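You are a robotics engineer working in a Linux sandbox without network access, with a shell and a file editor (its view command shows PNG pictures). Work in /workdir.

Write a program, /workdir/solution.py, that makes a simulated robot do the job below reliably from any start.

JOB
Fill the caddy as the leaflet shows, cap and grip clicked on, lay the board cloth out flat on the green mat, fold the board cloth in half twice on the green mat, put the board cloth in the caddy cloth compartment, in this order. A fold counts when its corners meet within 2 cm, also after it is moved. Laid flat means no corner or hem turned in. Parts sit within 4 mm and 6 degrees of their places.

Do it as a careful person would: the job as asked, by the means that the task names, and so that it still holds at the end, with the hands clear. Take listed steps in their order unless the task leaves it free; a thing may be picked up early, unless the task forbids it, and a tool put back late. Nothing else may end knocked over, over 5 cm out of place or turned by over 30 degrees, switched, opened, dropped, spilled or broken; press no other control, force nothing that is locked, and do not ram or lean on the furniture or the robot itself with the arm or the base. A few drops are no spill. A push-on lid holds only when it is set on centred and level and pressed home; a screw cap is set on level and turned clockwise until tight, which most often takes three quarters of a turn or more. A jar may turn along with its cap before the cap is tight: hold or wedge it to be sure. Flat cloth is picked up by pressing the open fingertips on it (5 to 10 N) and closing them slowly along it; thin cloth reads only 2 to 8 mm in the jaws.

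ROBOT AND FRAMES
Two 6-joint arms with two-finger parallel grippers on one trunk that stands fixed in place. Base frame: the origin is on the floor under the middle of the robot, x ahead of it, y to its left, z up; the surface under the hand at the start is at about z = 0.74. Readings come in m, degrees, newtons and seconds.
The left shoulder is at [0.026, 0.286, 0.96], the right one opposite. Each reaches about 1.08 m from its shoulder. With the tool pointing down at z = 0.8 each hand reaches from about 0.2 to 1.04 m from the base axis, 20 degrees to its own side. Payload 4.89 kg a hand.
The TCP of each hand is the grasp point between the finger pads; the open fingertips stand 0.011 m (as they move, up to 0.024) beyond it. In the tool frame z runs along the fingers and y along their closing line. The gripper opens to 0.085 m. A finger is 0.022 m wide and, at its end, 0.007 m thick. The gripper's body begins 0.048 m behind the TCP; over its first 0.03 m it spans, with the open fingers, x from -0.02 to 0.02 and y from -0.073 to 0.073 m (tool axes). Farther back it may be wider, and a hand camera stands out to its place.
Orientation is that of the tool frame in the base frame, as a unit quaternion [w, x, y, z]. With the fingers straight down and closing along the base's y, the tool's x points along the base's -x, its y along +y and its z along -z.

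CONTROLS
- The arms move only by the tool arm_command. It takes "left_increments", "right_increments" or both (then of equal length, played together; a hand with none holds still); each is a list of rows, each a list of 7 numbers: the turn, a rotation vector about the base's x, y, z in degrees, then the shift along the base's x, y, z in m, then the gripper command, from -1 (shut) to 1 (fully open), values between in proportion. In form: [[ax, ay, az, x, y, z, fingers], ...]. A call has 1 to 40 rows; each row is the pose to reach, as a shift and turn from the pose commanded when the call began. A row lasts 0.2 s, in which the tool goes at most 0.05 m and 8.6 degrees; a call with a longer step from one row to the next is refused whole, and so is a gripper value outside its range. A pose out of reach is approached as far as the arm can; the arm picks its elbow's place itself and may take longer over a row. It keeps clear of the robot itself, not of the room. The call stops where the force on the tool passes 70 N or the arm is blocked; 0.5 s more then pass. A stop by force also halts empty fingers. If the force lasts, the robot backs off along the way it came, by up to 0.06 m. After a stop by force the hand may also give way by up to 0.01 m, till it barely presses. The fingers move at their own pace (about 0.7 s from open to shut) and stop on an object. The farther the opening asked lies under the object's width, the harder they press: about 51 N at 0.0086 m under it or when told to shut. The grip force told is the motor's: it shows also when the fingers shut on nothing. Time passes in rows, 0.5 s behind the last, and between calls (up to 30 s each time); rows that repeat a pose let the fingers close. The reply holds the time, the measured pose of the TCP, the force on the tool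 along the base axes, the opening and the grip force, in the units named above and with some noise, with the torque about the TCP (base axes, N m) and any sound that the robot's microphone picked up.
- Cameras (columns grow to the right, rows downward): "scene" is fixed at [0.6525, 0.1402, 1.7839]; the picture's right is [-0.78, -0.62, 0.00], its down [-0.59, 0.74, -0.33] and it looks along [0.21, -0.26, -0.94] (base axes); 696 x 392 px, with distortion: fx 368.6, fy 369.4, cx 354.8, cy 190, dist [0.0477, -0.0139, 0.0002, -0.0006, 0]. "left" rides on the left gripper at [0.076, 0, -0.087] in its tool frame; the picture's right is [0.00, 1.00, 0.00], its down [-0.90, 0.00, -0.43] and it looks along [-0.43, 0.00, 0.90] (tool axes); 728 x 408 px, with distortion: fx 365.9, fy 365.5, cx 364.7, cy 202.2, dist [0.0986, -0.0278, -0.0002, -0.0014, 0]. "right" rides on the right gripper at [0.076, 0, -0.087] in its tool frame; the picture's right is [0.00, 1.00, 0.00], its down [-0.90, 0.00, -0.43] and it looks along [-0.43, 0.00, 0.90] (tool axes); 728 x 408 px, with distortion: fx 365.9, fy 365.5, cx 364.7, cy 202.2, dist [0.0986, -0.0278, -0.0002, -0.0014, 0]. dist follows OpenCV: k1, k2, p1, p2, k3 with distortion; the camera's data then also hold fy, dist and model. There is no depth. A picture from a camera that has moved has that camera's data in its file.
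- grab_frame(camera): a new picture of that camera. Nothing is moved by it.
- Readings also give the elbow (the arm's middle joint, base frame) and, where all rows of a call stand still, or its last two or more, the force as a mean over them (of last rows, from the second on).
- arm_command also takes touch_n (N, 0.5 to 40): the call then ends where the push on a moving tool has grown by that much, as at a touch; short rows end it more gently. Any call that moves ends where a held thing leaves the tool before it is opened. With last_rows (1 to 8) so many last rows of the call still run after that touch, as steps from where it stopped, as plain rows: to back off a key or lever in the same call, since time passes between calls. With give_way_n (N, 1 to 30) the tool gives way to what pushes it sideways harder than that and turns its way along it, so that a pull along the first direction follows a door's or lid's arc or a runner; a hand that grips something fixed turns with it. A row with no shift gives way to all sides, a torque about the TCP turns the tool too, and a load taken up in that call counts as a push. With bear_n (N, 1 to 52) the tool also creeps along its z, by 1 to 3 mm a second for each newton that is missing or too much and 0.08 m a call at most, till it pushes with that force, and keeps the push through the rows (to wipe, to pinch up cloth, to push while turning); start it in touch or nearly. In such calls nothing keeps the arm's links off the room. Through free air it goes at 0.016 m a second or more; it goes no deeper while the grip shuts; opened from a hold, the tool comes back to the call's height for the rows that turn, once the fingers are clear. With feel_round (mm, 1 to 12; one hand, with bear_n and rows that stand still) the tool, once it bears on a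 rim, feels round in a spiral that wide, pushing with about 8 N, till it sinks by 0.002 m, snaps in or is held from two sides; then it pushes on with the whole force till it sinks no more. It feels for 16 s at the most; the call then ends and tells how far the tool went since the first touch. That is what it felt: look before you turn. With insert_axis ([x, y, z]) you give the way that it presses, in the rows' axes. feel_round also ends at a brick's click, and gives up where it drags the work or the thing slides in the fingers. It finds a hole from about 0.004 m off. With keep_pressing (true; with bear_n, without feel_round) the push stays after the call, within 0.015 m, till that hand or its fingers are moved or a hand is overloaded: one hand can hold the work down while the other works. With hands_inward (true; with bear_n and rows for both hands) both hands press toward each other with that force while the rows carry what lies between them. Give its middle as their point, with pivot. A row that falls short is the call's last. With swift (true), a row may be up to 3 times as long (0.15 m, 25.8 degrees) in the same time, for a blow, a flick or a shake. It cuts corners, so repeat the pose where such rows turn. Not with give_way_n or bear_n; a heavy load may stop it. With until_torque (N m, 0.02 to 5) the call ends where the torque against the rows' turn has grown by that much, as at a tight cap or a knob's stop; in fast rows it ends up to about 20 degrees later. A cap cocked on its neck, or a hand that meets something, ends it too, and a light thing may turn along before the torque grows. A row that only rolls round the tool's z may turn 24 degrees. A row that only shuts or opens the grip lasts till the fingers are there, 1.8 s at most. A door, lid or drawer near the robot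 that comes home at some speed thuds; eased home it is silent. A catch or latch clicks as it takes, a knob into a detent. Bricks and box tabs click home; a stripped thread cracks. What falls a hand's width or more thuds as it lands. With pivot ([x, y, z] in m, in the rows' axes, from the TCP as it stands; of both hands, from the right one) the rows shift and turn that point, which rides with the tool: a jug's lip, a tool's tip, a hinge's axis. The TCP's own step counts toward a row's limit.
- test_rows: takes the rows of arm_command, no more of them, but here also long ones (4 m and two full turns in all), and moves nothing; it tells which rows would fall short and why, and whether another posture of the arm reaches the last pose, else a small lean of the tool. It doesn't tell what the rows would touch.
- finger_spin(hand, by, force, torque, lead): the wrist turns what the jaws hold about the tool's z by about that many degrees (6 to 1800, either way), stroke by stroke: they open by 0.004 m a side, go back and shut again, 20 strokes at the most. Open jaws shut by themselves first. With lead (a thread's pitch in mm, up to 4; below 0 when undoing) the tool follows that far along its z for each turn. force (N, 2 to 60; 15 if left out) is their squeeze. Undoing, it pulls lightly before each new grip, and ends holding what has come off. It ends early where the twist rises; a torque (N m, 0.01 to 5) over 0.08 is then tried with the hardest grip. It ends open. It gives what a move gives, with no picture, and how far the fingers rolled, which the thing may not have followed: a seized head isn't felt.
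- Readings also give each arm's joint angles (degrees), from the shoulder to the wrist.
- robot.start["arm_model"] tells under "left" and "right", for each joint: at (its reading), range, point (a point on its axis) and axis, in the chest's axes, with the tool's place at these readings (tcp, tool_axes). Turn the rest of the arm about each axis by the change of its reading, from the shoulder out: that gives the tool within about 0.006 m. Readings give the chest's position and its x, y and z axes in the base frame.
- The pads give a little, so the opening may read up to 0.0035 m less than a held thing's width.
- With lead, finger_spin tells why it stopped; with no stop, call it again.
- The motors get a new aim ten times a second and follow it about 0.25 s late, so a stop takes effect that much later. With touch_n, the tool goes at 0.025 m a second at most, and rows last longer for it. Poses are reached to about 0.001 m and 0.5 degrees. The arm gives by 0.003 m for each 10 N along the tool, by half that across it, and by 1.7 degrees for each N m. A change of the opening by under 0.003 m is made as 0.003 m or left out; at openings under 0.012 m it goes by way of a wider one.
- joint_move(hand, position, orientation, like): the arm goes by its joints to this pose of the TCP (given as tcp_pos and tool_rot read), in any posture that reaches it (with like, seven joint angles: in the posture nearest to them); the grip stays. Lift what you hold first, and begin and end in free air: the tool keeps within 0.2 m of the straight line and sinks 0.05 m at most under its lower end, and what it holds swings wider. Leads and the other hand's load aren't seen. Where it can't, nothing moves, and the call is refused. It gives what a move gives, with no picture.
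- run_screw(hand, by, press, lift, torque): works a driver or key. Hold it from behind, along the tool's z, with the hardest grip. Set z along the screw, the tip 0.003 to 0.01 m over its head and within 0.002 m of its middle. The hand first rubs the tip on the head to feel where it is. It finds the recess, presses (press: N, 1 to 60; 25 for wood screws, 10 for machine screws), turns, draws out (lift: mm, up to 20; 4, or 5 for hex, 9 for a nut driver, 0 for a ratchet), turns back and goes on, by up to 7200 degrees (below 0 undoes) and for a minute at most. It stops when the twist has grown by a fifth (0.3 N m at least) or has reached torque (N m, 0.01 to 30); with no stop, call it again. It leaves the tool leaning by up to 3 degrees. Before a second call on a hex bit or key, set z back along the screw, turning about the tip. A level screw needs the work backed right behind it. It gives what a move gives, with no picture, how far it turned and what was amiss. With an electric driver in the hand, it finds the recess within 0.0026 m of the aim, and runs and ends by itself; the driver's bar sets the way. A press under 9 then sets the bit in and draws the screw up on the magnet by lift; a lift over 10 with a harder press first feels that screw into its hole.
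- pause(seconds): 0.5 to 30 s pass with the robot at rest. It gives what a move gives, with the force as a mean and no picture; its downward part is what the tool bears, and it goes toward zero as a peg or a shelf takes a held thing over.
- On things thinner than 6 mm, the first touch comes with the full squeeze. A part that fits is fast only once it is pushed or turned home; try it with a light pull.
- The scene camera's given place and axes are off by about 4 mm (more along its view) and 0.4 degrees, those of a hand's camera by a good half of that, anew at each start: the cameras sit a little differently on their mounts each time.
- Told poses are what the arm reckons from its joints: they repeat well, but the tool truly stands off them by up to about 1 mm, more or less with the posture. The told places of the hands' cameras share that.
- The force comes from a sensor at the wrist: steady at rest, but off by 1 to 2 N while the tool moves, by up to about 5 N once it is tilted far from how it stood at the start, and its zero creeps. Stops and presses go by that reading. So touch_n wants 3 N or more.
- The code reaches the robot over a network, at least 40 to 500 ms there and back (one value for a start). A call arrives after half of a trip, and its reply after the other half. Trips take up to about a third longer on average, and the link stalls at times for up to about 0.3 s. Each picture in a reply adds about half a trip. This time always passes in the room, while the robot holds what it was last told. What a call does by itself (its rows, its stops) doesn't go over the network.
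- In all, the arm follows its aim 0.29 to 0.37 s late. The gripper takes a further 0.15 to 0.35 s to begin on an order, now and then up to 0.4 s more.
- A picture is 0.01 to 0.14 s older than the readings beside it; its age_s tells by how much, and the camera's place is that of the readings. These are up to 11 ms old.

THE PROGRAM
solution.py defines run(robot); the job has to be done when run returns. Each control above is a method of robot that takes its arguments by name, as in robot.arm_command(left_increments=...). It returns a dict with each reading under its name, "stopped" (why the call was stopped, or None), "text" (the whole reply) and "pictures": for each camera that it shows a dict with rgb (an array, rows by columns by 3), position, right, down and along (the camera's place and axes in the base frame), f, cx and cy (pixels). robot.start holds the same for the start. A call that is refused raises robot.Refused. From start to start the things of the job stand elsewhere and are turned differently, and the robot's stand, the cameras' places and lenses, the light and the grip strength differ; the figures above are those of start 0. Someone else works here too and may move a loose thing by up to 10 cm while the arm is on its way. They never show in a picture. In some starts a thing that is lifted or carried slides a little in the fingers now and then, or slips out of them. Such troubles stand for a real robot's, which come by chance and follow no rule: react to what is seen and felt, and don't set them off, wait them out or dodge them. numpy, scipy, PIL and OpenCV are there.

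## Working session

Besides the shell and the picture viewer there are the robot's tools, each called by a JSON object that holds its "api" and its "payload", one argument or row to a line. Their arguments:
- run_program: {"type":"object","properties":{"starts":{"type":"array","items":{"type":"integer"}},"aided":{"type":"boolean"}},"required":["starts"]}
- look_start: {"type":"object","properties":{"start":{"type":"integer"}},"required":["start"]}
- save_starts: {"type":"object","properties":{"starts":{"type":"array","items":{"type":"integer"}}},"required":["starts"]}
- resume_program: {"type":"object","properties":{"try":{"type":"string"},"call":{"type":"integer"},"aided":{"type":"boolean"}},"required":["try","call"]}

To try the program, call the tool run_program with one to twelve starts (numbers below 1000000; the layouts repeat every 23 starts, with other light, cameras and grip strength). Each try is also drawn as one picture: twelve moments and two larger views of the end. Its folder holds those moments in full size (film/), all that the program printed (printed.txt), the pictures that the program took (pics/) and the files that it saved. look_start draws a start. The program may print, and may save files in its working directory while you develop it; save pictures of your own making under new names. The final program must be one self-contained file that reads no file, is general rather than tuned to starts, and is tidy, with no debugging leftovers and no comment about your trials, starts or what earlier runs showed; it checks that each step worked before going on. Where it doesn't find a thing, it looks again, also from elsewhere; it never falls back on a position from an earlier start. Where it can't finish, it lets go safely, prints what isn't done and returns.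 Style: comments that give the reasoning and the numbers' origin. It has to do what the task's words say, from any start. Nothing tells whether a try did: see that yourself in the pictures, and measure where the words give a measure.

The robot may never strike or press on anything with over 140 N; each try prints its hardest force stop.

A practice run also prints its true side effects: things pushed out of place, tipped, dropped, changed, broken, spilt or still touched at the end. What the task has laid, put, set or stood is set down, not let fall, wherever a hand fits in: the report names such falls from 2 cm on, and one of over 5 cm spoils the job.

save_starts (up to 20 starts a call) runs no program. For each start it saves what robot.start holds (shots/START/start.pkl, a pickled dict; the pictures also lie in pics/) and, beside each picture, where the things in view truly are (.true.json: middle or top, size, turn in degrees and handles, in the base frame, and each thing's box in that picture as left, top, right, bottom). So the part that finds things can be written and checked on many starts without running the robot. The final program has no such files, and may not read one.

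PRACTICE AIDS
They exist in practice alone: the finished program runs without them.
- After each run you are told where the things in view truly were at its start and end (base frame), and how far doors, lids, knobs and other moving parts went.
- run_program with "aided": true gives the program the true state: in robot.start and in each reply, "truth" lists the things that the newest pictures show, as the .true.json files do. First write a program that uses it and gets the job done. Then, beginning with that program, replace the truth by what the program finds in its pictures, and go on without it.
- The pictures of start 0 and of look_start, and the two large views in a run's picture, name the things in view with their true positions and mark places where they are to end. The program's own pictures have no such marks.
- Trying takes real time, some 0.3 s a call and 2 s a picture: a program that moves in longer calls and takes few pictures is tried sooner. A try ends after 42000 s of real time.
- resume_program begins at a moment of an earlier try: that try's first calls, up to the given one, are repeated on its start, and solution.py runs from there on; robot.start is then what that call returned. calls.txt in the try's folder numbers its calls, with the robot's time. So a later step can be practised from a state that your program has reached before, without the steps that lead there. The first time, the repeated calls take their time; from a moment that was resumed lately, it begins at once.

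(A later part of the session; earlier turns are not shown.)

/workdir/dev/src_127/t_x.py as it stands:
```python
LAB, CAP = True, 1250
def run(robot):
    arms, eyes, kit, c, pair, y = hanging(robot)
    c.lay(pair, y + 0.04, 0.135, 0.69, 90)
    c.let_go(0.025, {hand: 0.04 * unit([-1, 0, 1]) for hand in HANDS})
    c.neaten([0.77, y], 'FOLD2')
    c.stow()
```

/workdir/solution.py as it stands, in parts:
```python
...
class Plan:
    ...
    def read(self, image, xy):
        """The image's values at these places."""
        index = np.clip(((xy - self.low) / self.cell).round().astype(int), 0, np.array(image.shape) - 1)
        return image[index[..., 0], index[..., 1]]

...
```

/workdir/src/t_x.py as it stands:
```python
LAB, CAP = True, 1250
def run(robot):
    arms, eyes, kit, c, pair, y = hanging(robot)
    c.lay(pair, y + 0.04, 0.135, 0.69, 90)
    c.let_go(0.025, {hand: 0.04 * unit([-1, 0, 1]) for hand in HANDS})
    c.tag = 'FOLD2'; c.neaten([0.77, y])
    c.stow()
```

```bash
cd /workdir && cat src/c_eyes.py
```

```text
# ---------------------------------------------------------------- finding things

PARK = {LEFT: (np.array([0.55, 0.55, 1.02]), tool()), RIGHT: (np.array([0.55, -0.45, 1.02]), tool())}
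TABLE_EDGE = 0.585
FOUND = 0.6     # true outlines match to 0.75 or more, wrong ones to 0.5 at the most


def sight(hand, target, spin, distance):
    """The pose whose camera looks at the target from as nearly above as the arm can reach."""
    away = unit((target - BASE[hand]) * [1, 1, 0])
    for slant in range(0, 51, 5):
        swing = turn(slant * np.cross(away, UP))
        R = swing @ tool(spin, -20)     # the target shows above the fingers
        p = target + distance * swing @ UP - R @ CAMERA
        if in_reach(hand, p, R):
            break
    return p, R


def caddy_guesses(pictures, plan):
    """Its grey gives the caddy within 2 cm; the pattern of holes and dots does the rest."""
    grey = plan.votes(pictures, 'grey', TABLE + CADDY_TOP)
    smooth = plan.blur(grey, 0.002)
    marks = np.array([mark.mean(0)[:2] for mark in CADDY_MARKS])
    between = np.vstack([marks[:8] + [0.018, 0], marks[:4] + [0, 0.016],
                         ring(0.026, 0, *BOTTLE_HOLE[:2], count=8)[:, :2]])
    shifts = np.arange(-0.024, 0.025, 0.003)
    for patch in plan.patches(grey > 0.5, 0.02, 0.025)[:2]:
        middle, along = rectangle(patch)
        for yaw in (along - 90, along + 90):
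            poses = grid(shifts, shifts, np.arange(-9, 10, 1.5)) + [*middle, yaw]
            turned = rz(poses[:, 2])[:, :2, :2].transpose(0, 2, 1)
            score = (plan.read(smooth, poses[:, None, :2] + between @ turned).mean(1)
                     - plan.read(smooth, poses[:, None, :2] + marks @ turned).mean(1))
            for pose in poses[np.argsort(-score)[[0, 5, 20]]]:
                yield Thing('caddy', at(pose, TABLE + 0.001), rz(pose[2]))  # partly on the 2 mm mat


def box_guesses(name, pictures, plan):
    shape = SHAPES[name]
    mask = np.uint8(plan.votes(pictures, shape.colour, TABLE + shape.height) > 0.5)
    mask = cv2.morphologyEx(mask, cv2.MORPH_OPEN, plan.disc(0.012))   # no thin dark walls and shadows
    for patch in plan.patches(mask, 0.3 * shape.width * shape.length, 0.012)[:5]:
        middle, along = rectangle(patch)
        yield Thing(name, at(middle, TABLE), rz(along))


def round_guesses(name, pictures, plan):
    """Rough poses for a round part, standing or lying, from where the pictures have its colour."""
    shape = SHAPES[name]
    radius, half = shape.width / 2, shape.outline[:, 2].max() / 2
    # Pictures from different sides agree on the colour only where the part stands.
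    votes = np.mean([plan.votes(pictures, shape.colour, TABLE + z) for z in shape.plain], 0)
    for xy in plan.peaks(plan.blur(votes, 0.6 * radius) - plan.blur(votes, 2 * radius), 6, 0.008):
        yield (Thing(name, at(xy, TABLE + RACK_FLOOR), sunk=RACK_TOP - 0.003) if name in PENS
               else Thing(name, at(xy, TABLE)))
    # Lying, it has its colour at both ends, whatever is printed between them, and not around.
    votes = plan.votes(pictures, shape.colour, TABLE + radius)
    cells, yaws = np.arange(-26, 27) * plan.cell, np.arange(0, 180, 5)
    scores = []
    for yaw in yaws:
        along, aside = abs(grid(cells, cells) @ rz(yaw)[:2, :2]).T.reshape(2, len(cells), -1)
        beyond = np.maximum(along - half, aside - radius)
        ends, around = (beyond < 0) & (along > half - 0.03), (beyond > 0) & (beyond < 0.008)
        scores.append(cv2.filter2D(votes, -1, ends / ends.sum() - around / around.sum()))
    for xy in plan.peaks(np.max(scores, 0), 4, 0.015):
        R = rz(yaws[plan.read(np.argmax(scores, 0), xy)]) @ ry(90)
        yield Thing(name, at(xy, TABLE + radius) - R[:, 2] * half, R)


def right_way_round(part, pictures):
    """A fallen part's outline fits either way round; a detail at one end tells which."""
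    length = part.shape.outline[:, 2].max()
    other = fit(part.posed(part.place([0, 0, length]), part.R @ rx(180)), pictures, LYING, reaches=(12, 8, 5, 3))

    def evidence(thing, picture):
        def colours(z, by=0):
            return picture.sample(picture.project(thing.place(ring(0.003, z, count=8)) + by)[None])

        if part.name in PENS:
            return max(colours(PEN_BAND + z, 0.007 * UP).min() for z in (-0.003, 0, 0.003))
        # Seen end on, the cap's mouth is darker than its top, and the bottle's foot than its neck.
        facing = max(unit(thing.p - picture.eye) @ thing.R[:, 2], 0)
        return facing * ({'cap': 0.4, 'bottle': 0.7}[part.name] - colours(-0.3 * facing * part.shape.width).mean())

    dbg('  round', [[round(float(evidence(t, p)), 2) for p in pictures] for t in (part, other)])  #DBG
    return max(part, other, key=lambda thing: sum(evidence(thing, picture) for picture in pictures))


class Eyes:
    """Keeps track of where things are. The kit is seen with the right hand's camera."""

    def __init__(self, arms):
        self.arms = arms
        self.mounts = {camera: np.zeros(6) for camera in (*HANDS, 'scene')}
        self.things = {}    # the caddy and the loose parts
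        self.load = None    # what the right hand holds, in the tool's frame
        self.fixed = np.empty((0, 4))   # balls for the pens' rack and the leaflet
        self.mat = self.dots = None

    def snap(self, camera):
        arms = self.arms
        hand = (*arms.pose(camera), arms.opening(camera)) if camera in HANDS else None
        return Picture(arms.picture(camera), self.mounts[camera], hand)

    def look(self, hand, target, spin, distance):
        self.arms.travel(hand, sight(hand, target, spin, distance))
        return self.snap(hand)

    def around(self, hand, target, distance, spins=(-70, 0, 70), aside=0.):
        """Pictures of a spot from several sides, beginning with the side that is nearest."""
        if posture(hand, *self.arms.pose(hand))[1] * posture(hand, *sight(hand, target, spins[-1], distance))[1] > 0:
            spins = spins[::-1]
        return [self.look(hand, target + at(aside * heading(spin), 0), spin, distance) for spin in spins]

    def everything(self, *skip):
        things = list(self.things.values())
        if 'caddy' in self.things:
            things += self.things['caddy'].carried()
        return [thing for thing in things if thing.name not in skip]

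    def obstacles(self, *skip):
        return np.vstack([self.fixed, *(thing.balls() for thing in self.everything(*skip))])

    def fit(self, thing, pictures, freedom=STANDING, **options):
        others = list(self.things.values()) if thing.name == 'caddy' else self.everything()
        if self.load and len(pictures) == 1:
            others.append(self.load.out_of(*self.arms.pose(RIGHT)))
        return fit(thing, pictures, freedom, others, **options)

    def on_mat(self, p, margin):
        return (abs((p - self.mat.p) @ self.mat.R)[..., :2] < MAT_HALF + margin).all(-1)

    # ---- searching

    def kit_plan(self):
        return Plan([TABLE_EDGE, self.mat.p[1] - 0.9], [1.22, self.mat.p[1] + 0.25], 0.003)

    def sweep(self):
        """Overlapping pictures of the table from the mat's middle to its right end."""
        return [self.look(RIGHT, np.array([0.87, self.mat.p[1] + y, TABLE]), spin, 0.39) for y, spin in
                [(-0.68, 90), (-0.5, 90), (-0.32, 90), (-0.14, 90), (-0.14, -90), (-0.42, -90)]]

    def search(self, name, pictures, plan, also=(), reaches=(10, 6, 3, 2.5)):
        """The pose that explains the pictures best, or None."""
        if name == 'caddy':
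            contents = self.things[name].contents if name in self.things else ()
            guesses = [Thing(name, guess.p, guess.R, contents=contents) for guess in caddy_guesses(pictures, plan)]
        else:
            taken = [thing.balls() for thing in self.everything(name, 'caddy')]
            guesses = (box_guesses if SHAPES[name].length else round_guesses)(name, pictures, plan)
            guesses = [guess for guess in guesses
                       if all(room_between(guess.balls(), balls) > -0.012 for balls in taken)] + [*also]

        def worth(thing):
            return thing.match * min(thing.views / 1.2, 1) ** 0.5

        fits = sorted((self.fit(guess, pictures, STANDING if guess.upright else LYING, reaches=reaches)
                       for guess in guesses), key=worth)
        if fits and name != 'caddy' and worth(fits[-1]) < 0.8:     # it may lean on something
            # On the caddy's wall, that lifts its middle by 0.02 and tips it by 20 degrees.
            leaning = [self.fit(guess.moved(np.array([0, 0, 0.02 * abs(way), *(20 * way * guess.across)])),
                                pictures, ANY_WAY, reaches=(14, 10, 6, 4, 3, 2.5))
                       for guess in fits[-3:] for way in (0, -1, 1)]
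            fits += [thing for thing in sorted(leaning, key=worth) if worth(thing) > worth(fits[-1]) + 0.12]
        dbg('  search', name, ['%.2f/%.1f' % (f.match, f.views) for f in fits[::-1][:4]], fits[-1].p if fits else None, fits[-1].R[2, 2] if fits else None)  #DBG
        if not fits or worth(fits[-1]) < FOUND:
            return None
        return fits[-1]

    def find(self, name, also=()):
        """Look for a thing where it was, then all over the kit's side of the table."""
        found = None
        if name in self.things:
            spot = self.things[name].place([0, 0.1, 0] if name == 'caddy' else [0, 0, 0])
            pictures = self.around(RIGHT, at(spot, TABLE + 0.02), 0.36, aside=0.06)
            found = self.search(name, pictures, self.kit_plan(), also)
        found = found or self.search(name, self.sweep(), self.kit_plan(), also)
        if not found:
            raise Trouble(f'the {name} is nowhere to be seen')
        if not found.upright:
            # It is looked at once more from close by, and toward each end; not from where the leaflet stands.
            axis, middle = np.cross(found.across, UP), found.middle
            pictures = self.around(RIGHT, middle, 0.33, aside=0.06) + [
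                self.look(RIGHT, spot, wrap(bearing(found.across), 180), 0.33)
                for spot in (middle - 0.17 * axis, middle + 0.17 * axis) if spot[0] < 1.05]
            found = self.search(name, pictures, self.kit_plan(), [found]) or found
            if found.lying and not found.shape.length:
                found = right_way_round(found, pictures)
        self.things[name] = found
        self.audit(name)  #DBG
        return found

    def check(self, name, picture, if_hidden=True):
        """Whether the picture has a thing about where it was; if so, its place is brought up to date."""
        before = self.things[name]
        now = self.fit(before, [picture], reaches=(10, 6, 3, 2.5))
        dbg('  check', name, 'match %.2f views %.2f' % (now.match, now.views), ((now.p - before.p) * 1000).round(1), '%.1f' % wrap(now.yaw - before.yaw))  #DBG
        if now.views < (2.5 if name == 'caddy' else 0.3):
            return if_hidden
        if now.match >= FOUND:
            self.things[name] = now
        self.audit(name)  #DBG
        return now.match >= FOUND

    def audit(self, name, thing=None, tag='audit'):  #DBG
        thing = thing or self.things[name]; key = {'caddy': 'caddy', 'pad': 'pad', 'grip': 'grip', 'bottle': 'bottle', 'cap': 'cap'}.get(name, 'pen')  #DBG
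        c = thing.place([0, 0, 0.018 if name == 'caddy' else 0.0115 if name == 'pad' else thing.shape.height / 2])  #DBG
        t = min((t for t in self.arms.truth or () if t['name'].endswith(key) and 'centre' in t), key=lambda t: norm(t['centre'] - c), default=None)  #DBG
        if t: e = c - t['centre']; dbg('   ', tag, name, 'err', (e * 1000).round(1), 'tilt', t['tilt'], 'yaw %.1f' % wrap(thing.yaw - t['yaw'], 180) if key in ('caddy', 'pad', 'grip') else '', 'BAD' if norm(e) > 0.003 else '')  #DBG

    # ---- the first look
    # The scene camera may stand so low, or so far aside, that little is seen by it.

    def find_mat(self):
        plan = Plan([TABLE_EDGE, -0.6], [1.2, 0.8], 0.003)
        for y in (0.15, 0.4, -0.05):
            picture = self.look(LEFT, np.array([0.85, y, TABLE]), 0, 0.5)
            for patch in plan.patches(plan.votes([picture], 'mat', MAT_Z) > 0.5, 0.02, 0.01)[:1]:
                # The caddy may hide much of its right side, so the guess goes by the left and far edges.
                corner = np.percentile(patch, 99.5, axis=0)
                self.mat = fit(Thing('mat', at(corner - MAT_HALF, MAT_Z)), [picture], STANDING, reaches=(14, 8, 5, 3))
                dbg('first mat', self.mat.p, self.mat.yaw, self.mat.match, corner - MAT_HALF)  #DBG
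                return
        raise Trouble('the mat is nowhere to be seen')

    def find_leaflet(self):
        """Its print gives the line on which the leaflet stands; from there it leans back by 35 degrees."""
        picture = self.look(RIGHT, self.mat.p + [0.22, -0.2, 0], 0, 0.48)
        plan = Plan(self.mat.p[:2] + [MAT_HALF[0] + 0.01, -0.7], [1.3, self.mat.p[1] + 0.4], 0.004)
        for thing in self.everything():
            balls = thing.balls()[:, None]
            picture.cover(picture.free, np.vstack(balls[..., :3] + (balls[..., 3:] + 0.015) * ring(1, 0, count=8)))
        ink = plan.votes([picture], 'ink', TABLE)
        for patch in plan.patches(cv2.dilate(ink, plan.disc(0.035)), 0.03, 0.01)[:1]:
            xy = patch[plan.read(ink, patch) > 0]
            # Of the lines that touch the print from in front, the foot is the nearest to its middle.
            R = min(rz(np.arange(-20, 21)), key=lambda R: -np.percentile((xy - xy.mean(0)) @ R[:2, 0], 1))
            depth, along = (xy @ R[:2, :2]).T
            foot = np.percentile(depth, 1) - 0.015
            span = along[depth < foot + 0.11]
            y, z = grid(np.arange(span.min() - 0.02, span.max() + 0.03, 0.03), np.arange(0.01, 0.27, 0.03)).T
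            centres = np.c_[foot + 0.02 + 0.7 * z, y, TABLE + z] @ R.T
            self.fixed = np.vstack([self.fixed, np.c_[centres, np.full(len(z), 0.02)]])

    def read_dots(self, pictures):
        """Which pen goes into which hole."""
        spots = self.things['caddy'].place(DOTS)[None]
        votes = np.array([sum(looks(SHAPES[pen].colour, picture.sample(picture.project(spots)))[0]
                              & (picture.sample(picture.project(spots), picture.free)[0] > 0)
                              for picture in pictures) for pen in PENS])
        self.dots = [PENS[k] for k in linear_sum_assignment(-votes.T)[1]]

    def calibrate(self):
        """Views of the caddy's holes from all sides tell where it is, and how the camera sits on its mount."""
        for _ in range(3):
            pictures = self.sweep()
            for guess in caddy_guesses(pictures, self.kit_plan()):
                self.mounts[RIGHT][:] = 0
                caddy = fit(guess, pictures, STANDING, reaches=(10, 8, 6, 5), calibrate=True)
                if caddy.match >= FOUND:
                    pictures += self.around(RIGHT, caddy.place([0, 0.11, CADDY_TOP]), 0.25, (-90, 0, 90))
                    self.things['caddy'] = fit(caddy, pictures, STANDING, reaches=(8, 5, 3, 2.5, 2.5), calibrate=True)
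                    dbg('calibrated', caddy.match, self.things['caddy'].match, self.mounts[RIGHT])  #DBG
                    if self.things['caddy'].match >= 0.8:   # less, if it was moved between the pictures
                        return pictures
                    break
        raise Trouble('the caddy is nowhere to be seen')

    def survey(self):
        self.arms.travel(RIGHT, PARK[RIGHT])
        self.find_mat()
        self.arms.travel(LEFT, PARK[LEFT])
        pictures, plan = self.calibrate(), self.kit_plan()
        self.read_dots(pictures)
        # Things of a colour of their own come first; they then rule out wrong guesses for the others.
        parts = ('grip', *PENS[1:], 'pad', 'bottle', PENS[0], 'cap')
        for name in parts:
            found = self.search(name, pictures, plan)
            if found:
                self.things[name] = found
        for name in parts:
            self.things[name] = self.fit(self.things[name], pictures) if name in self.things else self.find(name)
        feet = np.array([self.things[pen].p[:2] for pen in PENS])
        middle, along = rectangle(feet)
        reach = norm(feet - middle).max() + 0.009
        rack = [[*(middle + t * heading(along)), TABLE + 0.015, 0.019] for t in np.linspace(-reach, reach, 13)]
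        self.fixed = np.array(rack)
        self.find_leaflet()
```

```bash
cd /workdir && sed -n 1,300p src/d_kit.py
```

```text
# ---------------------------------------------------------------- filling the caddy

CLEAR_Z = TABLE + 0.155   # the pens, tallest on the table, reach up 0.14
UNDER = {'grip': 'pad', 'cap': 'bottle'}    # what clicks onto what
AMPLE = 0.012             # room beyond this is not worth a more awkward pose


def choose(hand, P, R, cost, gap, balls, load=None, between=np.empty((0, 4))):
    """The best of these hand poses, and a straight way from it up above everything.

    `load` is a held Thing in the tool's frame, `between` the balls of what is to come between
    the jaws. Returns (index, way up, room) or None.
    """
    index = np.flatnonzero(in_reach(hand, P, R) & (lowest(P, R, gap) > TABLE + 0.0015))
    if not len(index):
        return None
    balls = balls[norm(balls[:, :2] - P[:, :2].mean(0)) < 0.3]
    index = index[np.argsort(cost[index])][:4000]
    room = np.concatenate([clearance(hand, P[part], R[part], gap, balls)
                           for part in np.array_split(index, len(index) // 400 + 1)])

    def price(k, room):
        return cost[k] + 8000 * np.maximum(AMPLE - room, 0)

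    best = None
    slants = grid([0, -0.015, -0.035, -0.06, -0.1], [0, -0.03, 0.03, -0.08, 0.08])
    shares = np.linspace(0.12, 1, 8)
    for j in np.argsort(price(index, room))[:40]:
        k = index[j]
        if best and price(k, room[j]) >= best[0]:
            break
        carried = np.empty((0, 4))
        if load is not None:
            carried = load.out_of(P[k], R[k]).balls()
        bottom = min([lowest(P[k], R[k], gap), *(carried[:, 2] - carried[:, 3])])
        for slant in slants:
            way = at(slant, max(CLEAR_Z - bottom, 0.03))
            path, same = P[k] + shares[:, None] * way, np.repeat(R[k][None], len(shares), 0)
            if not in_reach(hand, path, same).all():
                continue
            free = min(room[j], clearance(hand, path, same, gap, balls).min(),
                       clearance(hand, path, same, gap, between).min() * 2)
            if load is not None:
                free = min(free, *(0.006 + room_between(carried + [*(share * way), 0], balls)
                                   for share in shares[1:]))
            total = price(k, free) + 60 * norm(slant)
            if best is None or total < best[0]:
                best = (total, k, way, free)
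    return best[1:] if best else None


def clamped(part):
    """A part, in the tool's frame, once the closing jaws have brought it round and centred it."""
    closing, axis = np.array([0., 1., 0.]), part.R[:, 2]
    side = part.R[:, 1] * part.R[1, 1] if part.shape.length else closing - axis * axis[1]
    part = part.out_of(np.zeros(3), Rotation.align_vectors([closing], [unit(side)])[0].as_matrix())
    return part.posed(part.p - part.middle[1] * closing, part.R)


class Slipped(Exception):
    """The part is no longer in the jaws."""


class Kit:
    """Puts the parts into the caddy with the right hand."""

    def __init__(self, arms, eyes):
        self.arms, self.eyes = arms, eyes
        self.things = eyes.things

    def travel(self, pose, gap):
        """Go to a pose above everything, from another such pose."""
        self.arms.gap[RIGHT] = gap
        self.arms.travel(RIGHT, pose)

    def carry(self, *poses, **options):
        """Move with the load, and make sure that it is still there."""
        arms, load = self.arms, self.eyes.load
        done = arms.move(RIGHT, *poses, **options)
        self.things[load.name] = load.out_of(*arms.pose(RIGHT))
        # The jaws are asked to go 7 mm under its width, and only get there without it.
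        if arms.opening(RIGHT) < load.shape.width - 0.005 or 'left the tool' in arms.last['text']:
            raise Slipped
        return done

    def rise(self):
        """Open a little, and go straight up until the hand is above everything."""
        arms = self.arms
        self.eyes.load = None
        arms.grip({RIGHT: min(arms.gap[RIGHT] + 0.017, OPEN)}, hold=1)
        p, R = arms.pose(RIGHT)
        found = choose(RIGHT, p[None], R[None], np.zeros(1), arms.gap[RIGHT], self.eyes.fixed)
        arms.move(RIGHT, (p + (found[1] if found else [-0.05, 0, 0.15]), R), step=0.03)

    def unload(self):
        """Lower what is still held onto a free spot, however it sits in the jaws."""
        arms, load = self.arms, self.eyes.load
        if load:
            p, spot = arms.pos(RIGHT), self.free_spot(load.name)
            high = max(p[2], CLEAR_Z + 0.1)
            arms.move(RIGHT, (at(p, high), None), (at(spot, high), None), (spot + 0.14 * UP, None))
            arms.move(RIGHT, (spot, None), touch_n=3)
        self.rise()

    # ---- taking

    def grasps(self, part):
        """Hand poses that take a part, their costs, the opening, and which hold it squarely."""
        shape = part.shape
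        if shape.length:
            spin, lean, roll, flip, off = grid(
                np.arange(-30, 31, 6), np.arange(-54, 55, 3), [0, -8, 8], [0, 180], [0, 0.02, -0.02, 0.035, -0.035]).T
            cost, square = abs(spin) + 0.3 * abs(lean), spin == 0
        elif part.upright:
            spin, lean, roll, flip, off = grid(
                np.arange(-180, 180, 5), np.arange(0, 61, 3), [0, -8, 8, -16, 16], [0, 180], [0]).T
            cost, square = 0.3 * lean, True
        else:
            # What has fallen over is best taken aslant from its top, so that the hand can stand it up.
            spin, lean, roll, flip, off = grid(
                np.arange(-180, 180, 6), np.arange(12, 151, 6), np.arange(-32, 33, 8), [0, 180],
                [0, -0.25 * shape.height, -0.5 * shape.height] if shape.grip_z else [0]).T
            cost, square = 0.3 * abs(lean - 42), (lean <= 60) & bool(shape.grip_z)
        gap = shape.width + (0.014 if part.upright and not shape.length else 0.022)
        square = square & (roll == 0) & (off == 0)
        R = tool(spin, lean, roll) @ rz(flip)
        # The pads' middle, 5 mm beyond the TCP, goes on the part's axis.
        P = -0.005 * R[:, :, 2] * [1, 1, 0]
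        if shape.grip_z:
            P[:, 2] = shape.grip_z + off
        elif part.lying:
            P[:, 2] = shape.height / 2 - 0.015 * R[:, 2, 2]
        else:
            # Low parts are held by their upper part, so that the fingers clear their seat.
            slope = tip(shape.width) * R[:, 2, 2] - 0.011 * abs(R[:, 2, 0])
            P[:, 2] = np.where(square & (abs(lean) < 25), 0.0065, 0.003) - slope + gap / 2 * abs(R[:, 2, 1])
            P[:, 0] += off
        P, R = part.place(P), part.R @ R
        fine = R[:, 2, 2] < -0.45
        if not part.upright:
            # The fingers are drawn back till they clear the table; their tips still have to pass its axis.
            floor = max(part.place(shape.outline)[:, 2].min(), TABLE)
            low = np.minimum(lowest(P, R, shape.width), lowest(P, R, gap))
            back = np.maximum(floor + 0.002 - low, 0) / np.maximum(-R[:, 2, 2], 0.1)
            P, fine = P - back[:, None] * R[:, :, 2], fine & (back < tip(shape.width) - 0.006)
            cost = cost + 100 * abs(R[:, 2, 1])
        cost = cost + abs(roll) + 300 * abs(off) + 15 * ~square + 0.02 * abs(posture(RIGHT, P, R)[1])
        return P[fine], R[fine], cost[fine], gap, square[fine]

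    def plan_take(self, part):
        """The hand's pose and opening, its way up, the room it has, and if it holds squarely."""
        P, R, cost, gap, square = self.grasps(part)
        if part.name in PENS:
            cost = cost + 30 * (R[:, 2, 2] < -0.97)   # a lean of 14 degrees reaches every hole
        balls = self.eyes.obstacles(part.name)
        found = choose(RIGHT, P, R, cost, gap, balls, between=part.balls())
        if found is None:
            return None
        k = found[0]
        found = choose(RIGHT, P[[k]], R[[k]], cost[[k]], gap, balls, part.into(P[k], R[k]), part.balls()) or found
        return P[k], R[k], gap, found[1], found[2], square[k]

    def draw_out(self, part):
        """Press lightly on a part that lies against something, and draw it away from there."""
        arms, balls = self.arms, self.eyes.obstacles(part.name)
        away = max(part.across, -part.across, key=lambda way: room_between(part.balls() + [*(0.015 * way), 0], balls)
                   + room_between(part.balls() + [*(0.03 * way), 0], balls))
        ahead = max(FINGER + 0.002 - part.shape.width / 2, -0.005)
        R = np.array([tool(bearing(away) + flip, 0, roll) for flip, roll in grid([0, 180], range(-40, 41, 5))])
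        P = at(part.middle + ahead * away, part.place(part.shape.outline)[:, 2].max()) - tip(0) * R[:, :, 2]
        found = choose(RIGHT, P, R, 100 * R[:, 2, 2], 0, balls)
        if not found or found[2] < 0:
            return
        p, R, way, gained = P[found[0]] - ahead * away, R[found[0]], found[1], 0
        dbg('DRAW OUT', away, ahead, found, loud=True)  #DBG
        self.travel((p + ahead * away + way, R), 0)
        while gained < 0.011:
            # What rolls goes half as far as the fingers, and would spring back from under their rounded edge.
            start = max(ahead, gained - 0.005)
            roll = gained + 0.0065 - start
            arms.move(RIGHT, (p + start * away + 0.012 * UP, R), step=0.03, hold=1)
            arms.move(RIGHT, (p + start * away - 0.006 * UP, R), touch_n=3)
            arms.shift(RIGHT, 2 * roll * away, step=0.002, hold=3, bear_n=4, insert_axis=DOWN)
            arms.shift(RIGHT, 0.012 * UP, step=0.003)
            gained += roll
        arms.shift(RIGHT, way, step=0.03)

    def approach(self, name):
        """Bring the open hand to just above a part, looking twice that it is still there."""
        arms, eyes = self.arms, self.eyes
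        for _ in range(5):
            part = self.things[name]
            plan = self.plan_take(part)
            if plan is None or plan[4] < 0.001:
                if part.lying or part.shape.length:
                    self.draw_out(part)
                raise Trouble(f'there was no room to take the {name}')
            p, R, gap, way, room, square = plan
            dbg('take', name, part.p, 'lean %.0f' % np.degrees(np.arccos(-R[2, 2])), 'roll %.0f' % posture(RIGHT, p, R)[1], way, room, square)  #DBG
            self.travel((p + way, R), gap)
            grasp = (p - part.middle, R)
            for share in (0.3, None):
                seen = eyes.check(name, eyes.snap(RIGHT))
                now = self.things[name]
                if not seen or norm(now.p - part.p) > 0.006:
                    break
                swing = rz(wrap(now.yaw - part.yaw) if part.shape.length else 0)
                p, R = now.middle + swing @ grasp[0], swing @ grasp[1]
                if share is None:
                    return p, R, way, square
                arms.move(RIGHT, (p + share * way, R), step=0.035, hold=1)
            dbg('MOVED', name, seen, loud=True)  #DBG
            arms.move(RIGHT, (p + way, R))
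            if not seen:
                eyes.find(name)
        raise Trouble(f'the {name} does not keep still')

    def take(self, name):
        """Grip a part and lift it clear. True if it sits squarely in the jaws."""
        arms = self.arms
        p, R, way, square = self.approach(name)
        part = self.things[name]
        arms.move(RIGHT, (p + 0.02 * unit(way), R), step=0.03)
        arms.move(RIGHT, (p, R), touch_n=6)
        dbg('  at', arms.pos(RIGHT) - p, arms.force(RIGHT))  #DBG
        if norm(arms.pos(RIGHT) - p) > 0.004:
            raise Slipped   # a finger has landed on something
        arms.grip({RIGHT: part.shape.width - 0.007}, rows=2, hold=2)
        dbg('  held', arms.opening(RIGHT), arms.last['right_grasp_force'], arms.force(RIGHT), arms.pos(RIGHT) - p)  #DBG
        p, R = arms.pose(RIGHT)
        self.eyes.load = clamped(Thing(name, part.p, part.R).into(p, R))
        if abs(arms.opening(RIGHT) - part.shape.width + 0.001) > 0.004:
            raise Slipped
        first = 0.032 if part.sunk > 0.02 else 0.004    # straight up out of a hole
        self.carry((p + first * UP, R), (p + way, R), step=0.03)
        return square

    def check_load(self, picture):
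        """Allow for a part that has slid down in the jaws."""
        pose = self.arms.pose(RIGHT)
        held = self.eyes.load.out_of(*pose)
        now = max((fit(held.moved(np.array([0, 0, -slid, 0, 0, 0])), [picture], IN_HAND)
                   for slid in (0, 0.004, 0.009)), key=lambda thing: round(thing.match, 1))
        dbg('  load', held.name, 'match %.2f views %.2f' % (now.match, now.views), ((now.p - held.p) * 1000).round(1))  #DBG
        self.eyes.audit(held.name, held, 'inhand')  #DBG
        if now.match >= FOUND and abs(now.p[2] - held.p[2]) > 0.003:
            self.eyes.load = now.into(*pose)

    # ---- putting

    def plan_put(self, goal, skip=()):
        """The hand pose that holds the load at its goal, and the way down to it."""
        load = self.eyes.load
        turns = np.array([0., 180.]) if load.shape.length else np.arange(0., 360., 5)
        R = goal.R @ rz(turns) @ load.R.T
        P = goal.p - R @ load.p
        cost = 0.05 * abs(posture(RIGHT, P, R)[1] - posture(RIGHT, *self.arms.pose(RIGHT))[1]) + 100 * abs(R[:, 2, 1])
        gap = load.shape.width + 0.01
        # Fingertips that stand out beyond a lying part leave it the last centimetre to sink.
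        P[:, 2] += (TABLE + 0.002 - lowest(P, R, gap)).clip(0, 0.02 if goal.lying else 0.004)
        found = choose(RIGHT, P, R, cost, gap, self.eyes.obstacles(load.name, *skip), load)
        if found is None or found[2] < 0.002 or R[found[0], 2, 2] > -0.3:
            return None
        return P[found[0]], R[found[0]], found[1]

    def let_go(self, way):
        arms = self.arms
        arms.grip({RIGHT: self.eyes.load.shape.width + 0.01}, hold=1)
        self.eyes.load = None
        p = arms.pos(RIGHT)
        arms.move(RIGHT, (p + 0.015 * UP, None), (p + way, None), step=0.03, hold=1)

    def free_spot(self, name):
        spots = grid(np.arange(0.66, 0.87, 0.02), self.eyes.mat.p[1] - np.arange(0.2, 0.8, 0.02), [TABLE])
        balls = self.eyes.obstacles(name)
        free = (norm(spots[:, None, :2] - balls[:, :2]) - balls[:, 3]).min(1)
        caddy = self.things['caddy']
        free[(abs((spots - caddy.p) @ caddy.R)[:, :2] < CADDY_HALF).all(1)] = 0
        free[self.eyes.on_mat(spots, 0.07)] = 0
        return spots[np.argmax(np.minimum(free, 0.13) - 0.05 * norm(spots - [0.78, -0.4, TABLE]))]

    def set_down(self):
        """Put the held part on a free spot nearby, to take it again more squarely.

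        If the hand cannot stand it up, it lays it down with its top toward the robot, or to one side.
        """
        load = self.eyes.load
        name, spot, half = load.name, self.free_spot(load.name), load.shape.height / 2
        goals = [Thing(name, spot, rz(load.out_of(*self.arms.pose(RIGHT)).yaw))]
        if not load.shape.length:
            goals += [Thing(name, spot + load.shape.width / 2 * UP - half * R[:, 2], R)
                      for R in rz([180, 135, -135, 90, -90]) @ ry(90)]
        for goal in goals:
            if plan := self.plan_put(goal):
                break
        else:
            raise Trouble(f'there is no room to set the {name} down')
        p, R, way = plan
        self.carry((p + way, R))
        self.carry((p + 0.03 * UP, R), step=0.035)
```

```bash
cd /workdir && sed -n 300,575p src/d_kit.py
```

```text
        self.carry((p + 0.03 * UP, R), step=0.035)
        self.carry((p - 0.01 * UP, R), touch_n=3)
        dbg('  set down', load.name, goal.p, goal.R[:, 2], self.arms.pos(RIGHT) - p)  #DBG
        self.let_go(way)
        self.things[name] = goal

    def seat(self, name):
        """Where a part belongs, and how deep it sinks on its way there."""
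        caddy = self.things['caddy']
        level = rz(caddy.yaw)
        if name in UNDER:
            under = next(thing for thing in caddy.carried() if thing.name == UNDER[name])
            height, depth = (0.0145, 0.009) if name == 'grip' else (0.091, 0.025)
            return Thing(name, under.p + height * UP, rz(under.yaw)), depth
        spot = (RECESS if name == 'pad' else BOTTLE_HOLE if name == 'bottle'
                else PEN_HOLES[self.eyes.dots.index(name)])
        depth = CADDY_TOP - spot[2]
        return Thing(name, caddy.place(at(spot, CADDY_TOP)) - depth * UP, level, sunk=depth + 0.002), depth

    def press(self):
        """Bear straight down, harder and harder, until a snap is heard; it may take 45 N."""
        arms = self.arms
        for force in (20, 36, 52):
            if not self.snapped():
                arms.send({RIGHT: [arms.pose(RIGHT)] * 6}, bear_n=force, insert_axis=DOWN)
                dbg('  press', force, arms.pos(RIGHT), arms.force(RIGHT), arms.opening(RIGHT))  #DBG

    def snapped(self):
        """A part snaps as it goes home, and pops if it is pulled off again."""
        return self.arms.heard.rfind('snap') > self.arms.heard.rfind('pop')

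    def press_on_top(self, name):
        """Press a part home with the shut fingertips, for want of a snap while it was held."""
        arms, part = self.arms, self.things[name]
        R = arms.rot(RIGHT)
        p = part.place([0, 0, part.shape.height]) - tip(0) * R[:, 2]
        self.travel((at(p, max(p[2] + 0.03, arms.pos(RIGHT)[2])), R), 0)
        arms.move(RIGHT, (p + 0.015 * UP, R))
        arms.move(RIGHT, (p - 0.006 * UP, R), touch_n=6)
        self.press()
        arms.travel(RIGHT, (at(p, CLEAR_Z + 0.03), R))
        arms.grip({RIGHT: OPEN})

    def hover(self):
        """Bring the held part over its seat, looking twice that the caddy is still there.

        Returns the hand's orientation and its way back up, or None if it cannot get there.
        """
        eyes, name = self.eyes, self.eyes.load.name
        skip = ('caddy', UNDER.get(name))
        for _ in range(4):
            plan = self.plan_put(self.seat(name)[0], skip)
            if plan is None:
                return None
            p, R, way = plan
            dbg('put', name, p, 'roll %.0f' % posture(RIGHT, p, R)[1], way)  #DBG
            caddy = self.things['caddy']
            aside = -0.04 * caddy.R[:, 1] if eyes.load.shape.length else 0   # a box would hide the holes
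            self.carry((p + way + aside, R), hold=1)
            picture = eyes.snap(RIGHT)
            self.check_load(picture)
            if not eyes.check('caddy', picture):
                eyes.find('caddy')
            elif norm(self.things['caddy'].p - caddy.p) < 0.006:
                # A second look from close by leaves the least of the camera's error.
                goal, depth = self.seat(name)
                above = min((R for R in self.turned_like(goal, R)), key=lambda Q: norm(turn_of(Q @ R.T)))
                p, R = goal.p - above @ eyes.load.p, above
                self.carry((p + way, R), (p + (depth + 0.025) * UP, R), step=0.03, hold=1)
                if eyes.check('caddy', eyes.snap(RIGHT)) and norm(self.seat(name)[0].p - goal.p) < 0.004:
                    return R, way
                self.carry((p + way, R))
                eyes.find('caddy')
            dbg('MOVED caddy', loud=True)  #DBG
        raise Trouble('the caddy does not keep still')

    def insert(self):
        """Put the held part into its seat. False, with the part still held, if it has to be taken anew."""
        arms, name = self.arms, self.eyes.load.name
        over = self.hover()
        if over is None:
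            return False
        (R, way), (goal, depth) = over, self.seat(name)
        p = goal.p - R @ self.eyes.load.p

        def high():
            return arms.pos(RIGHT)[2] - p[2]

        arms.heard = ''
        self.carry((p + (depth + 0.012) * UP, R), step=0.02)
        self.carry((p - 0.004 * UP, R), touch_n=4, hold=1)
        dbg('  touch', name, arms.pos(RIGHT) - p, arms.force(RIGHT))  #DBG
        if name == 'pad':
            if high() > 0.0035:
                self.tap_round(p, R, high())
        elif high() > min(depth - 0.004, 0.007):    # it stands on a rim
            for width in (3, 7):
                arms.send({RIGHT: [arms.pose(RIGHT)] * 3}, bear_n=8, feel_round=width, insert_axis=DOWN)
                dbg('  felt', name, width, arms.pos(RIGHT) - p, arms.force(RIGHT), arms.opening(RIGHT), loud=width > 3)  #DBG
                if high() < (0.0075 if name in UNDER else 0.014):   # the rest it sinks when let go
                    break
            else:   # it has come askew in the jaws
                self.carry((arms.pos(RIGHT) + 0.02 * UP, R), (p + way, R), step=0.03)
                return False
        if name in UNDER:
            arms.grip({RIGHT: 0}, hold=1)   # the hardest grip, or the jaws slide down the part
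            self.press()
            dbg('  CLICK', name, self.snapped(), arms.pos(RIGHT) - p, loud=not self.snapped())  #DBG
        else:
            arms.shift(RIGHT, arms.force(RIGHT) * 0.0003)   # the arm gives 0.3 mm a newton
        self.let_go(way)
        self.things[name] = goal
        return True

    def tap_round(self, p, R, high):
        """Try the pad a little to each side until it sinks; felt round, it would drag the caddy.

        The recess is 5 mm deep and leaves it 1 to 1.2 mm a side.
        """
        sides = grid([0, -1, 1], [0, -1, 1])[[1, 2, 3, 6, 4, 5, 7, 8]]
        for side in [*(0.0015 * sides), *(0.003 * sides[:4]), (0, 0)]:
            q = p + self.things['caddy'].R @ at(side, 0)
            self.carry((at(self.arms.pos(RIGHT), p[2] + high + 0.003), R), (q + (high + 0.003) * UP, R))
            self.carry((q - 0.004 * UP, R), touch_n=4, hold=1)
            dbg('  tap', side, self.arms.pos(RIGHT) - p, loud=True)  #DBG
            if self.arms.pos(RIGHT)[2] - p[2] < high - 0.0025:
                break

    def turned_like(self, goal, R):
        """The hand's orientations near R that hold the load as its goal lies."""
        load = self.eyes.load
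        return goal.R @ rz([0, 180]) @ load.R.T if load.shape.length else [R]

    def in_place(self, name):
        """Whether a part sits in its seat; from then on the caddy carries it."""
        part, goal, caddy = self.things[name], self.seat(name)[0], self.things['caddy']
        askew = abs(wrap(part.yaw - goal.yaw, 180)) if part.shape.length else 0
        # All but the pad are held to a millimetre by their holes, if they are in them at all.
        if abs(part.p - goal.p).max() > (0.003 if name == 'pad' else 0.007):
            return False
        if part.R[2, 2] < np.cos(np.radians(5)) or askew > 5:
            return False
        if name in UNDER and not self.snapped():
            dbg('NO SNAP', name, loud=True)  #DBG
            self.press_on_top(name)
            if not self.snapped():
                return False
        del self.things[name]
        caddy.contents = (*caddy.contents, goal.into(caddy.p, caddy.R))
        return True

    def fit(self, name):
        eyes = self.eyes
        self.arms.heard = ''
        for _ in range(10):
            try:
                if not (self.take(name) and self.insert()):
                    self.set_down()
                    continue
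                picture = eyes.snap(RIGHT)
                if eyes.check(name, picture, if_hidden=False) and eyes.check('caddy', picture) and self.in_place(name):
                    return
                dbg('NOT IN PLACE', name, loud=True)  #DBG
            except Slipped:
                dbg('SLIPPED', name, self.arms.last['time'], self.arms.pos(RIGHT), loud=True)  #DBG
                self.rise()
            except Trouble as trouble:
                print(f'Looking again, because {trouble}.')
                self.unload()
            self.see_caddy()    # feeling for a hole may have dragged it
            eyes.find(name, also=[self.seat(name)[0]])
            dbg('   found', name, self.things[name].p, self.things[name].R[2, 2], loud=True)  #DBG
            if self.in_place(name):
                return
        raise Trouble(f'the {name} is not in its place')

    # ---- the caddy

    def slide_caddy(self, stops):
        """Hold the compartment's wall and slide the caddy through these (x, y, yaw)."""
        arms, eyes, caddy = self.arms, self.eyes, self.things['caddy']
        holds = [(caddy.place([x, y, 0.037]), spin) for x, y, spin in
                 [(-0.1025, -0.02, 90), (0.1025, -0.02, 90), (-0.1025, -0.09, 90), (0.1025, -0.09, 90),
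                  (0, -0.1535, 0)]]
        P = np.array([p for p, _ in holds for _ in range(14)])
        R = np.array([tool(caddy.yaw + spin + flip, lean) for _, spin in holds
                      for flip in (0, 180) for lean in (0, -10, 10, -20, 20, -30, 30)])
        cost = 100 * (1 + R[:, 2, 2]) + 30 * norm(P - caddy.p)
        poses, start = [], np.array([*caddy.p[:2], caddy.yaw])
        for stop in stops:
            stop = np.array([*stop[:2], start[2] + wrap(stop[2] - start[2])])
            count = int(max(norm(stop[:2] - start[:2]) / 0.02, abs(stop[2] - start[2]) / 6)) + 1
            poses += [start + (stop - start) * k / count for k in range(1, count + 1)]
            start = stop
        moved = [(at(s, caddy.p[2]) + (P - caddy.p) @ rz(s[2] - caddy.yaw).T, rz(s[2] - caddy.yaw) @ R)
                 for s in poses]
        rolls = np.array([posture(RIGHT, *pose)[1] for pose in [(P, R), *moved]])
        fine = np.all([in_reach(RIGHT, *pose) for pose in moved], 0) & (abs(np.diff(rolls, axis=0)).max(0) < 90)
        found = fine.any() and choose(RIGHT, P[fine], R[fine], cost[fine], 0.03, eyes.obstacles('caddy'))
        if not found:
            raise Trouble('there is no hold on the caddy')
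        k, way = np.flatnonzero(fine)[found[0]], found[1]
        self.travel((P[k] + way, R[k]), 0.03)
        arms.move(RIGHT, (P[k] + 0.03 * UP, R[k]), step=0.035)
        held = arms.move(RIGHT, (P[k], R[k]), touch_n=6)
        if held:
            arms.grip({RIGHT: 0}, rows=2, hold=2)
            dbg('wall', arms.opening(RIGHT), arms.force(RIGHT), arms.pos(RIGHT) - P[k])  #DBG
            # The wall is 5 mm thick, and pulls sideways only if it is not where it was seen.
            held = 0.002 < arms.opening(RIGHT) < 0.007
        if held:
            arms.send({RIGHT: [(p[k], r[k]) for p, r in moved + moved[-1:]]})
            dbg('slid', arms.force(RIGHT), arms.torque(RIGHT))  #DBG
            self.things['caddy'] = caddy.into(P[k], R[k]).out_of(*arms.pose(RIGHT))
        arms.grip({RIGHT: 0.03}, hold=1)
        p = arms.pos(RIGHT)
        arms.move(RIGHT, (p + 0.03 * UP, None), (p + [-0.02, 0, 0.155], None))
        self.see_caddy()

    def see_caddy(self):
        """Look at the block from the compartment's side, where the pens hide least of it."""
        caddy = self.things['caddy']
        self.arms.gap[RIGHT] = OPEN
        picture = self.eyes.look(RIGHT, caddy.place([0, 0.12, CADDY_TOP]), np.clip(wrap(caddy.yaw + 90), -90, 90), 0.3)
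        if not self.eyes.check('caddy', picture):
            self.eyes.find('caddy')

    def draw_caddy_near(self):
        """Slide the caddy, past the loose parts, until an upright hand reaches its block."""
        caddy = self.things['caddy']
        others = self.eyes.obstacles('caddy', *(thing.name for thing in caddy.contents))
        now = min(room_between(caddy.balls(), others), 0.012) - 0.002
        best = None
        for by in grid(np.arange(-0.16, 0.01, 0.02), np.arange(-0.1, 0.11, 0.02), [0]):
            far = [norm((caddy.place(spot) + by - BASE[RIGHT])[:2]) - limit for spot, limit in
                   [(RECESS, 0.87), (BOTTLE_HOLE, 0.87), (PEN_HOLES[0], 0.935), (PEN_HOLES[3], 0.935)]]
            cost = norm(by) + 10 * max(0, *far)
            # Its middle stays well on the table.
            if caddy.p[0] + by[0] > 0.7 and (best is None or cost < best[0]) and all(
                    room_between(caddy.balls() + [*(by * share), 0], others) > now
                    for share in (0.25, 0.5, 0.75, 1)):
                best = (cost, by)
        if best and norm(best[1]) > 0.005:
            self.slide_caddy([(*(caddy.p + best[1])[:2], caddy.yaw)])

    def fill(self):
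        self.draw_caddy_near()
        order = ['pad', 'grip', 'bottle', 'cap', *self.eyes.dots]
        while order:
            name = order[0]
            plan = self.plan_take(self.things[name])
            if plan is None or plan[4] < 0.004:
                # Pens that box a part in have to go first.
                name = min((pen for pen in order if pen in PENS), default=name,
                           key=lambda pen: norm(self.things[pen].p - self.things[name].p))
                dbg('boxed in', order[0], loud=True)  #DBG
            self.fit(name)
            order.remove(name)

    def park_caddy(self):
        """Slide the caddy off the mat and turn its compartment toward the robot."""
        y = self.eyes.mat.p[1]
        # Any farther right than -0.3, the left hand would not reach into the compartment.
        goal, free = (0.755, max(y - 0.4, -0.3), -90), (0.73, y - 0.365)     # there it can turn without touching
        for _ in range(5):
            caddy = self.things['caddy']
            off = wrap(goal[2] - caddy.yaw)
            if norm(caddy.p[:2] - goal[:2]) < 0.008 and abs(off) < 2.5:
                return
            yaw = caddy.yaw + np.clip(off, -100, 100)   # the wrist cannot follow a half turn
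            stops = [(free[0], caddy.p[1], caddy.yaw), (*free, caddy.yaw), (*free, yaw)] if abs(off) > 6 else [
                (goal[0], caddy.p[1], yaw)]
            self.slide_caddy(stops + [goal] * int(abs(off) <= 100))
        raise Trouble('the caddy is not off the mat')
```

{"api": "resume_program", "payload": {
  "try": "101_start158",
  "call": 290,
  "aided": true
}}

```text
start 158: the program crashed; ended at 586 s after 7 calls; force stops 0; side effects: none; picture: runs/128_start158/film.png
truly, at the start (base frame, m): kit caddy middle [0.876, -0.032, 0.76], turned -152.0 degrees; kit pen middle [0.945, -0.428, 0.812], turned -90.0 degrees; kit pen middle [0.945, -0.336, 0.812], turned -90.0 degrees; kit pen middle [0.945, -0.474, 0.812], turned -90.0 degrees; kit pen middle [0.945, -0.382, 0.812], turned -90.0 degrees; cleaner bottle middle [1.022, -0.536, 0.798], turned -98.0 degrees; eraser pad middle [0.681, -0.345, 0.751], turned 91.0 degrees; spray cap middle [0.875, -0.475, 0.755], turned 24.0 degrees; eraser grip middle [0.797, -0.384, 0.751], turned 154.0 degrees; board cloth middle [0.835, 0.378, 0.76], its own corners [[0.767, 0.287, 0.741], [0.861, 0.357, 0.741], [0.846, 0.514, 0.741], [0.879, 0.317, 0.75]], 21% lying open; green mat top [0.835, 0.108, 0.742], turned -90.0 degrees; caddy cloth compartment top [0.852, 0.015, 0.747], turned -152.0 degrees
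truly, at the end (base frame, m): kit caddy middle [0.754, -0.293, 0.758], turned -90.0 degrees; kit pen middle [0.887, -0.21, 0.812], turned 23.0 degrees; kit pen middle [0.888, -0.246, 0.812], turned 42.0 degrees; kit pen middle [0.888, -0.282, 0.812], turned -1.0 degrees; kit pen middle [0.889, -0.318, 0.812], turned -7.0 degrees; cleaner bottle middle [0.859, -0.366, 0.803], turned -7.0 degrees; eraser pad middle [0.836, -0.258, 0.782], turned 90.0 degrees; spray cap middle [0.859, -0.366, 0.851], turned 108.0 degrees; eraser grip middle [0.836, -0.258, 0.797], turned -90.0 degrees; board cloth middle [0.754, 0.079, 0.745], its own corners [[0.817, 0.155, 0.749], [0.815, 0.151, 0.743], [0.823, 0.154, 0.745], [0.824, 0.151, 0.747]], 27% lying open; green mat top [0.835, 0.108, 0.742], turned -90.0 degrees; caddy cloth compartment top [0.702, -0.294, 0.744], turned -90.0 degrees
turned    -12  -4   0|   -4   3  -4|   -2  -3  -4|   17   4   8| [981. 146. 774.] 31
laid       -5  -2  -3|    3   1  -1|    4  -2   2|   -3   2   3| [820. 153. 746.] 10
Traceback (most recent call last):
  File "solution.py", line 2501, in run
    c.tag = 'FOLD2'; c.neaten([0.77, y])
                     ~~~~~~~~^^^^^^^^^^^
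  File "solution.py", line 2314, in neaten
    hand, top, short, apart = self.inspect(target, MAT_Z, 1, tag)
                                                             ^^^
NameError: name 'tag' is not defined. Did you mean: 'self.tag'?
```

```bash
cd /workdir && sed -i 's/self.inspect(target, MAT_Z, 1, tag)/self.inspect(target, MAT_Z, 1)/' src/f_cloth.py && cat > dev/final.py <<'EOF'
import re,ast,builtins,symtable,sys
parts=[]
for f in 'a_base b_things c_see c_eyes d_kit e_shape f_cloth g_run'.split():
    L=[l for l in open('/workdir/src/%s.py'%f).read().split('\n') if not l.endswith('#DBG')]
    parts.append('\n'.join(L).strip('\n'))
s='\n\n\n'.join(parts)+'\n'
s=re.sub(r'\n\n\n+(?=    )','\n\n',s)
out=sys.argv[1] if len(sys.argv)>1 else '/workdir/solution.py'
open(out,'w').write(s)
tree=ast.parse(s); top=symtable.symtable(s,'s','exec')
defined={x.get_name() for x in top.get_symbols() if x.is_assigned() or x.is_imported() or x.is_namespace()}
def walk(t):
    for x in t.get_symbols():
        n=x.get_name()
        if x.is_global() and x.is_referenced() and n not in defined and not hasattr(builtins,n): print('UNDEFINED',t.get_name(),n)
    for c in t.get_children(): walk(c)
walk(top)
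loads=[n.id for n in ast.walk(tree) if isinstance(n,ast.Name) and isinstance(n.ctx,ast.Load)]
attrs=[n.attr for n in ast.walk(tree) if isinstance(n,ast.Attribute) and isinstance(n.ctx,ast.Load)]
print('unused globals',[n for n in defined if n not in loads])
print('unused methods',[f.name for c in ast.walk(tree) if isinstance(c,ast.ClassDef) for f in c.body if isinstance(f,ast.FunctionDef) and f.name not in attrs and f.name[0]!='_'])
print('unused attrs',{n.attr for n in ast.walk(tree) if isinstance(n,ast.Attribute) and isinstance(n.ctx,ast.Store) and n.attr not in attrs})
for f in ast.walk(tree):
    if isinstance(f,ast.FunctionDef):
        ld={n.id for n in ast.walk(f) if isinstance(n,ast.Name) and isinstance(n.ctx,ast.Load)}
        st={n.id for n in ast.walk(f) if isinstance(n,ast.Name) and isinstance(n.ctx,ast.Store)}|{a.arg for a in f.args.args}
        u=st-ld-{'_','self'}
        if u: print('unused local',f.name,u)
L=s.split('\n'); print(len(L),'lines; long:',[(i+1,len(l)) for i,l in enumerate(L) if len(l)>120])
EOF
python3 dev/final.py /tmp/final.py && dev/b.sh t_lab.py t_x.py; awk 'length>120' /tmp/final.py
```

```text
unused globals ['run', 'SIGHT']
unused methods ['torque']
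unused attrs {'size'}
unused local approach {'room'}
unused local hem_grips {'odd'}
2362 lines; long: [(577, 136), (1852, 125), (1914, 122), (1961, 122), (2028, 135), (2034, 127), (2046, 132), (2121, 121), (2124, 125), (2147, 164), (2160, 125), (2165, 129), (2219, 121), (2235, 125), (2250, 122), (2275, 132)]
2504 ../solution.py
            found &= border(colour, *self.sample(uv[:, None] + normal[:, None] * (offset[:, None] + [-6, 2])[..., None]).swapaxes(0, 1))
        self.arms.go({hand: [(self.arms.pos(hand) + by, None) for by in ([0, 0, 0.04], [-0.02, 0, 0.13])] for hand in hands})
        R = self.orientation(hand, [end], bearing(start - end) + np.array([0, 30, -30, 60, -60, 90, -90, 135, -135, 180]),
            if all(self.seen.depth(xy + side * (BITE / 2 + 0.002) * across - FINGER * along) > 0.004 for side in (-1, 1)):
            R = self.orientation(hand, [start, end + [FINGER + depth - 0.004, 0]], SIDE[hand] * np.array([15, 0]), range(30, 46, 3), 0)
                        for out, up in ((0, 0.0045), (0, 0.0045), (1, 0.0045), (1, 0))] for hand in HANDS}, step=0.006, hold=2)
            (-0.008, 0), (-0.008, 0.004), (-0.008, 0.004), (0.006, 0.004), (0.006, 0), (0.006, 0), (0.013, 0))], step=0.004, hold=2)
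        """Push the upper layer back by a few millimetres. Returns where the lower one ends, and how much of it shows."""
            arms.move(LEFT, (arms.pos(LEFT) + 0.012 * UP, None), tips(at(hem + 0.003 * out, MAT_Z + 0.013), R, BITE), hold=2)
        arms.move(LEFT, (arms.pos(LEFT) + 0.015 * UP, None), tips(at(inside, MAT_Z + 0.022), R, 0.03), tips(at(inside, MAT_Z + 0.0055), R, 0.01), step=0.01, hold=1)
        arms.travel(RIGHT, hovering(crease - 0.05 * out - [0, 0.1], R, 0.036), hovering(crease - 0.02 * out, R, 0.036, 0.05))
        pair = Pair({hand: (back @ (ends[hand] - middle) + [SIDE[hand] * 0.001, 0, 0], back @ arms.rot(hand)) for hand in HANDS})
        return y, {hand: np.interp(y + place[1], *self.seen.quad[:2].T[::-1]) for hand, (place, _) in pair.hands.items()}
        arms.move(RIGHT, *[(arms.pos(RIGHT) + at(share * way, up), R) for share, up in ((0, 0.005), (1, 0.005), (1, 0.015))],
        self.touch({hand: ([min(spine[hand] + 0.04, self.eyes.mat.p[0] - MAT_HALF[0] - 0.006), y + place[1]], ry(-18) @ R)
            return {hand: [pair.poses(spine[hand] + depth + ahead, y, z, tilt)[hand] for ahead, z, tilt in stops] for hand in HANDS}
```

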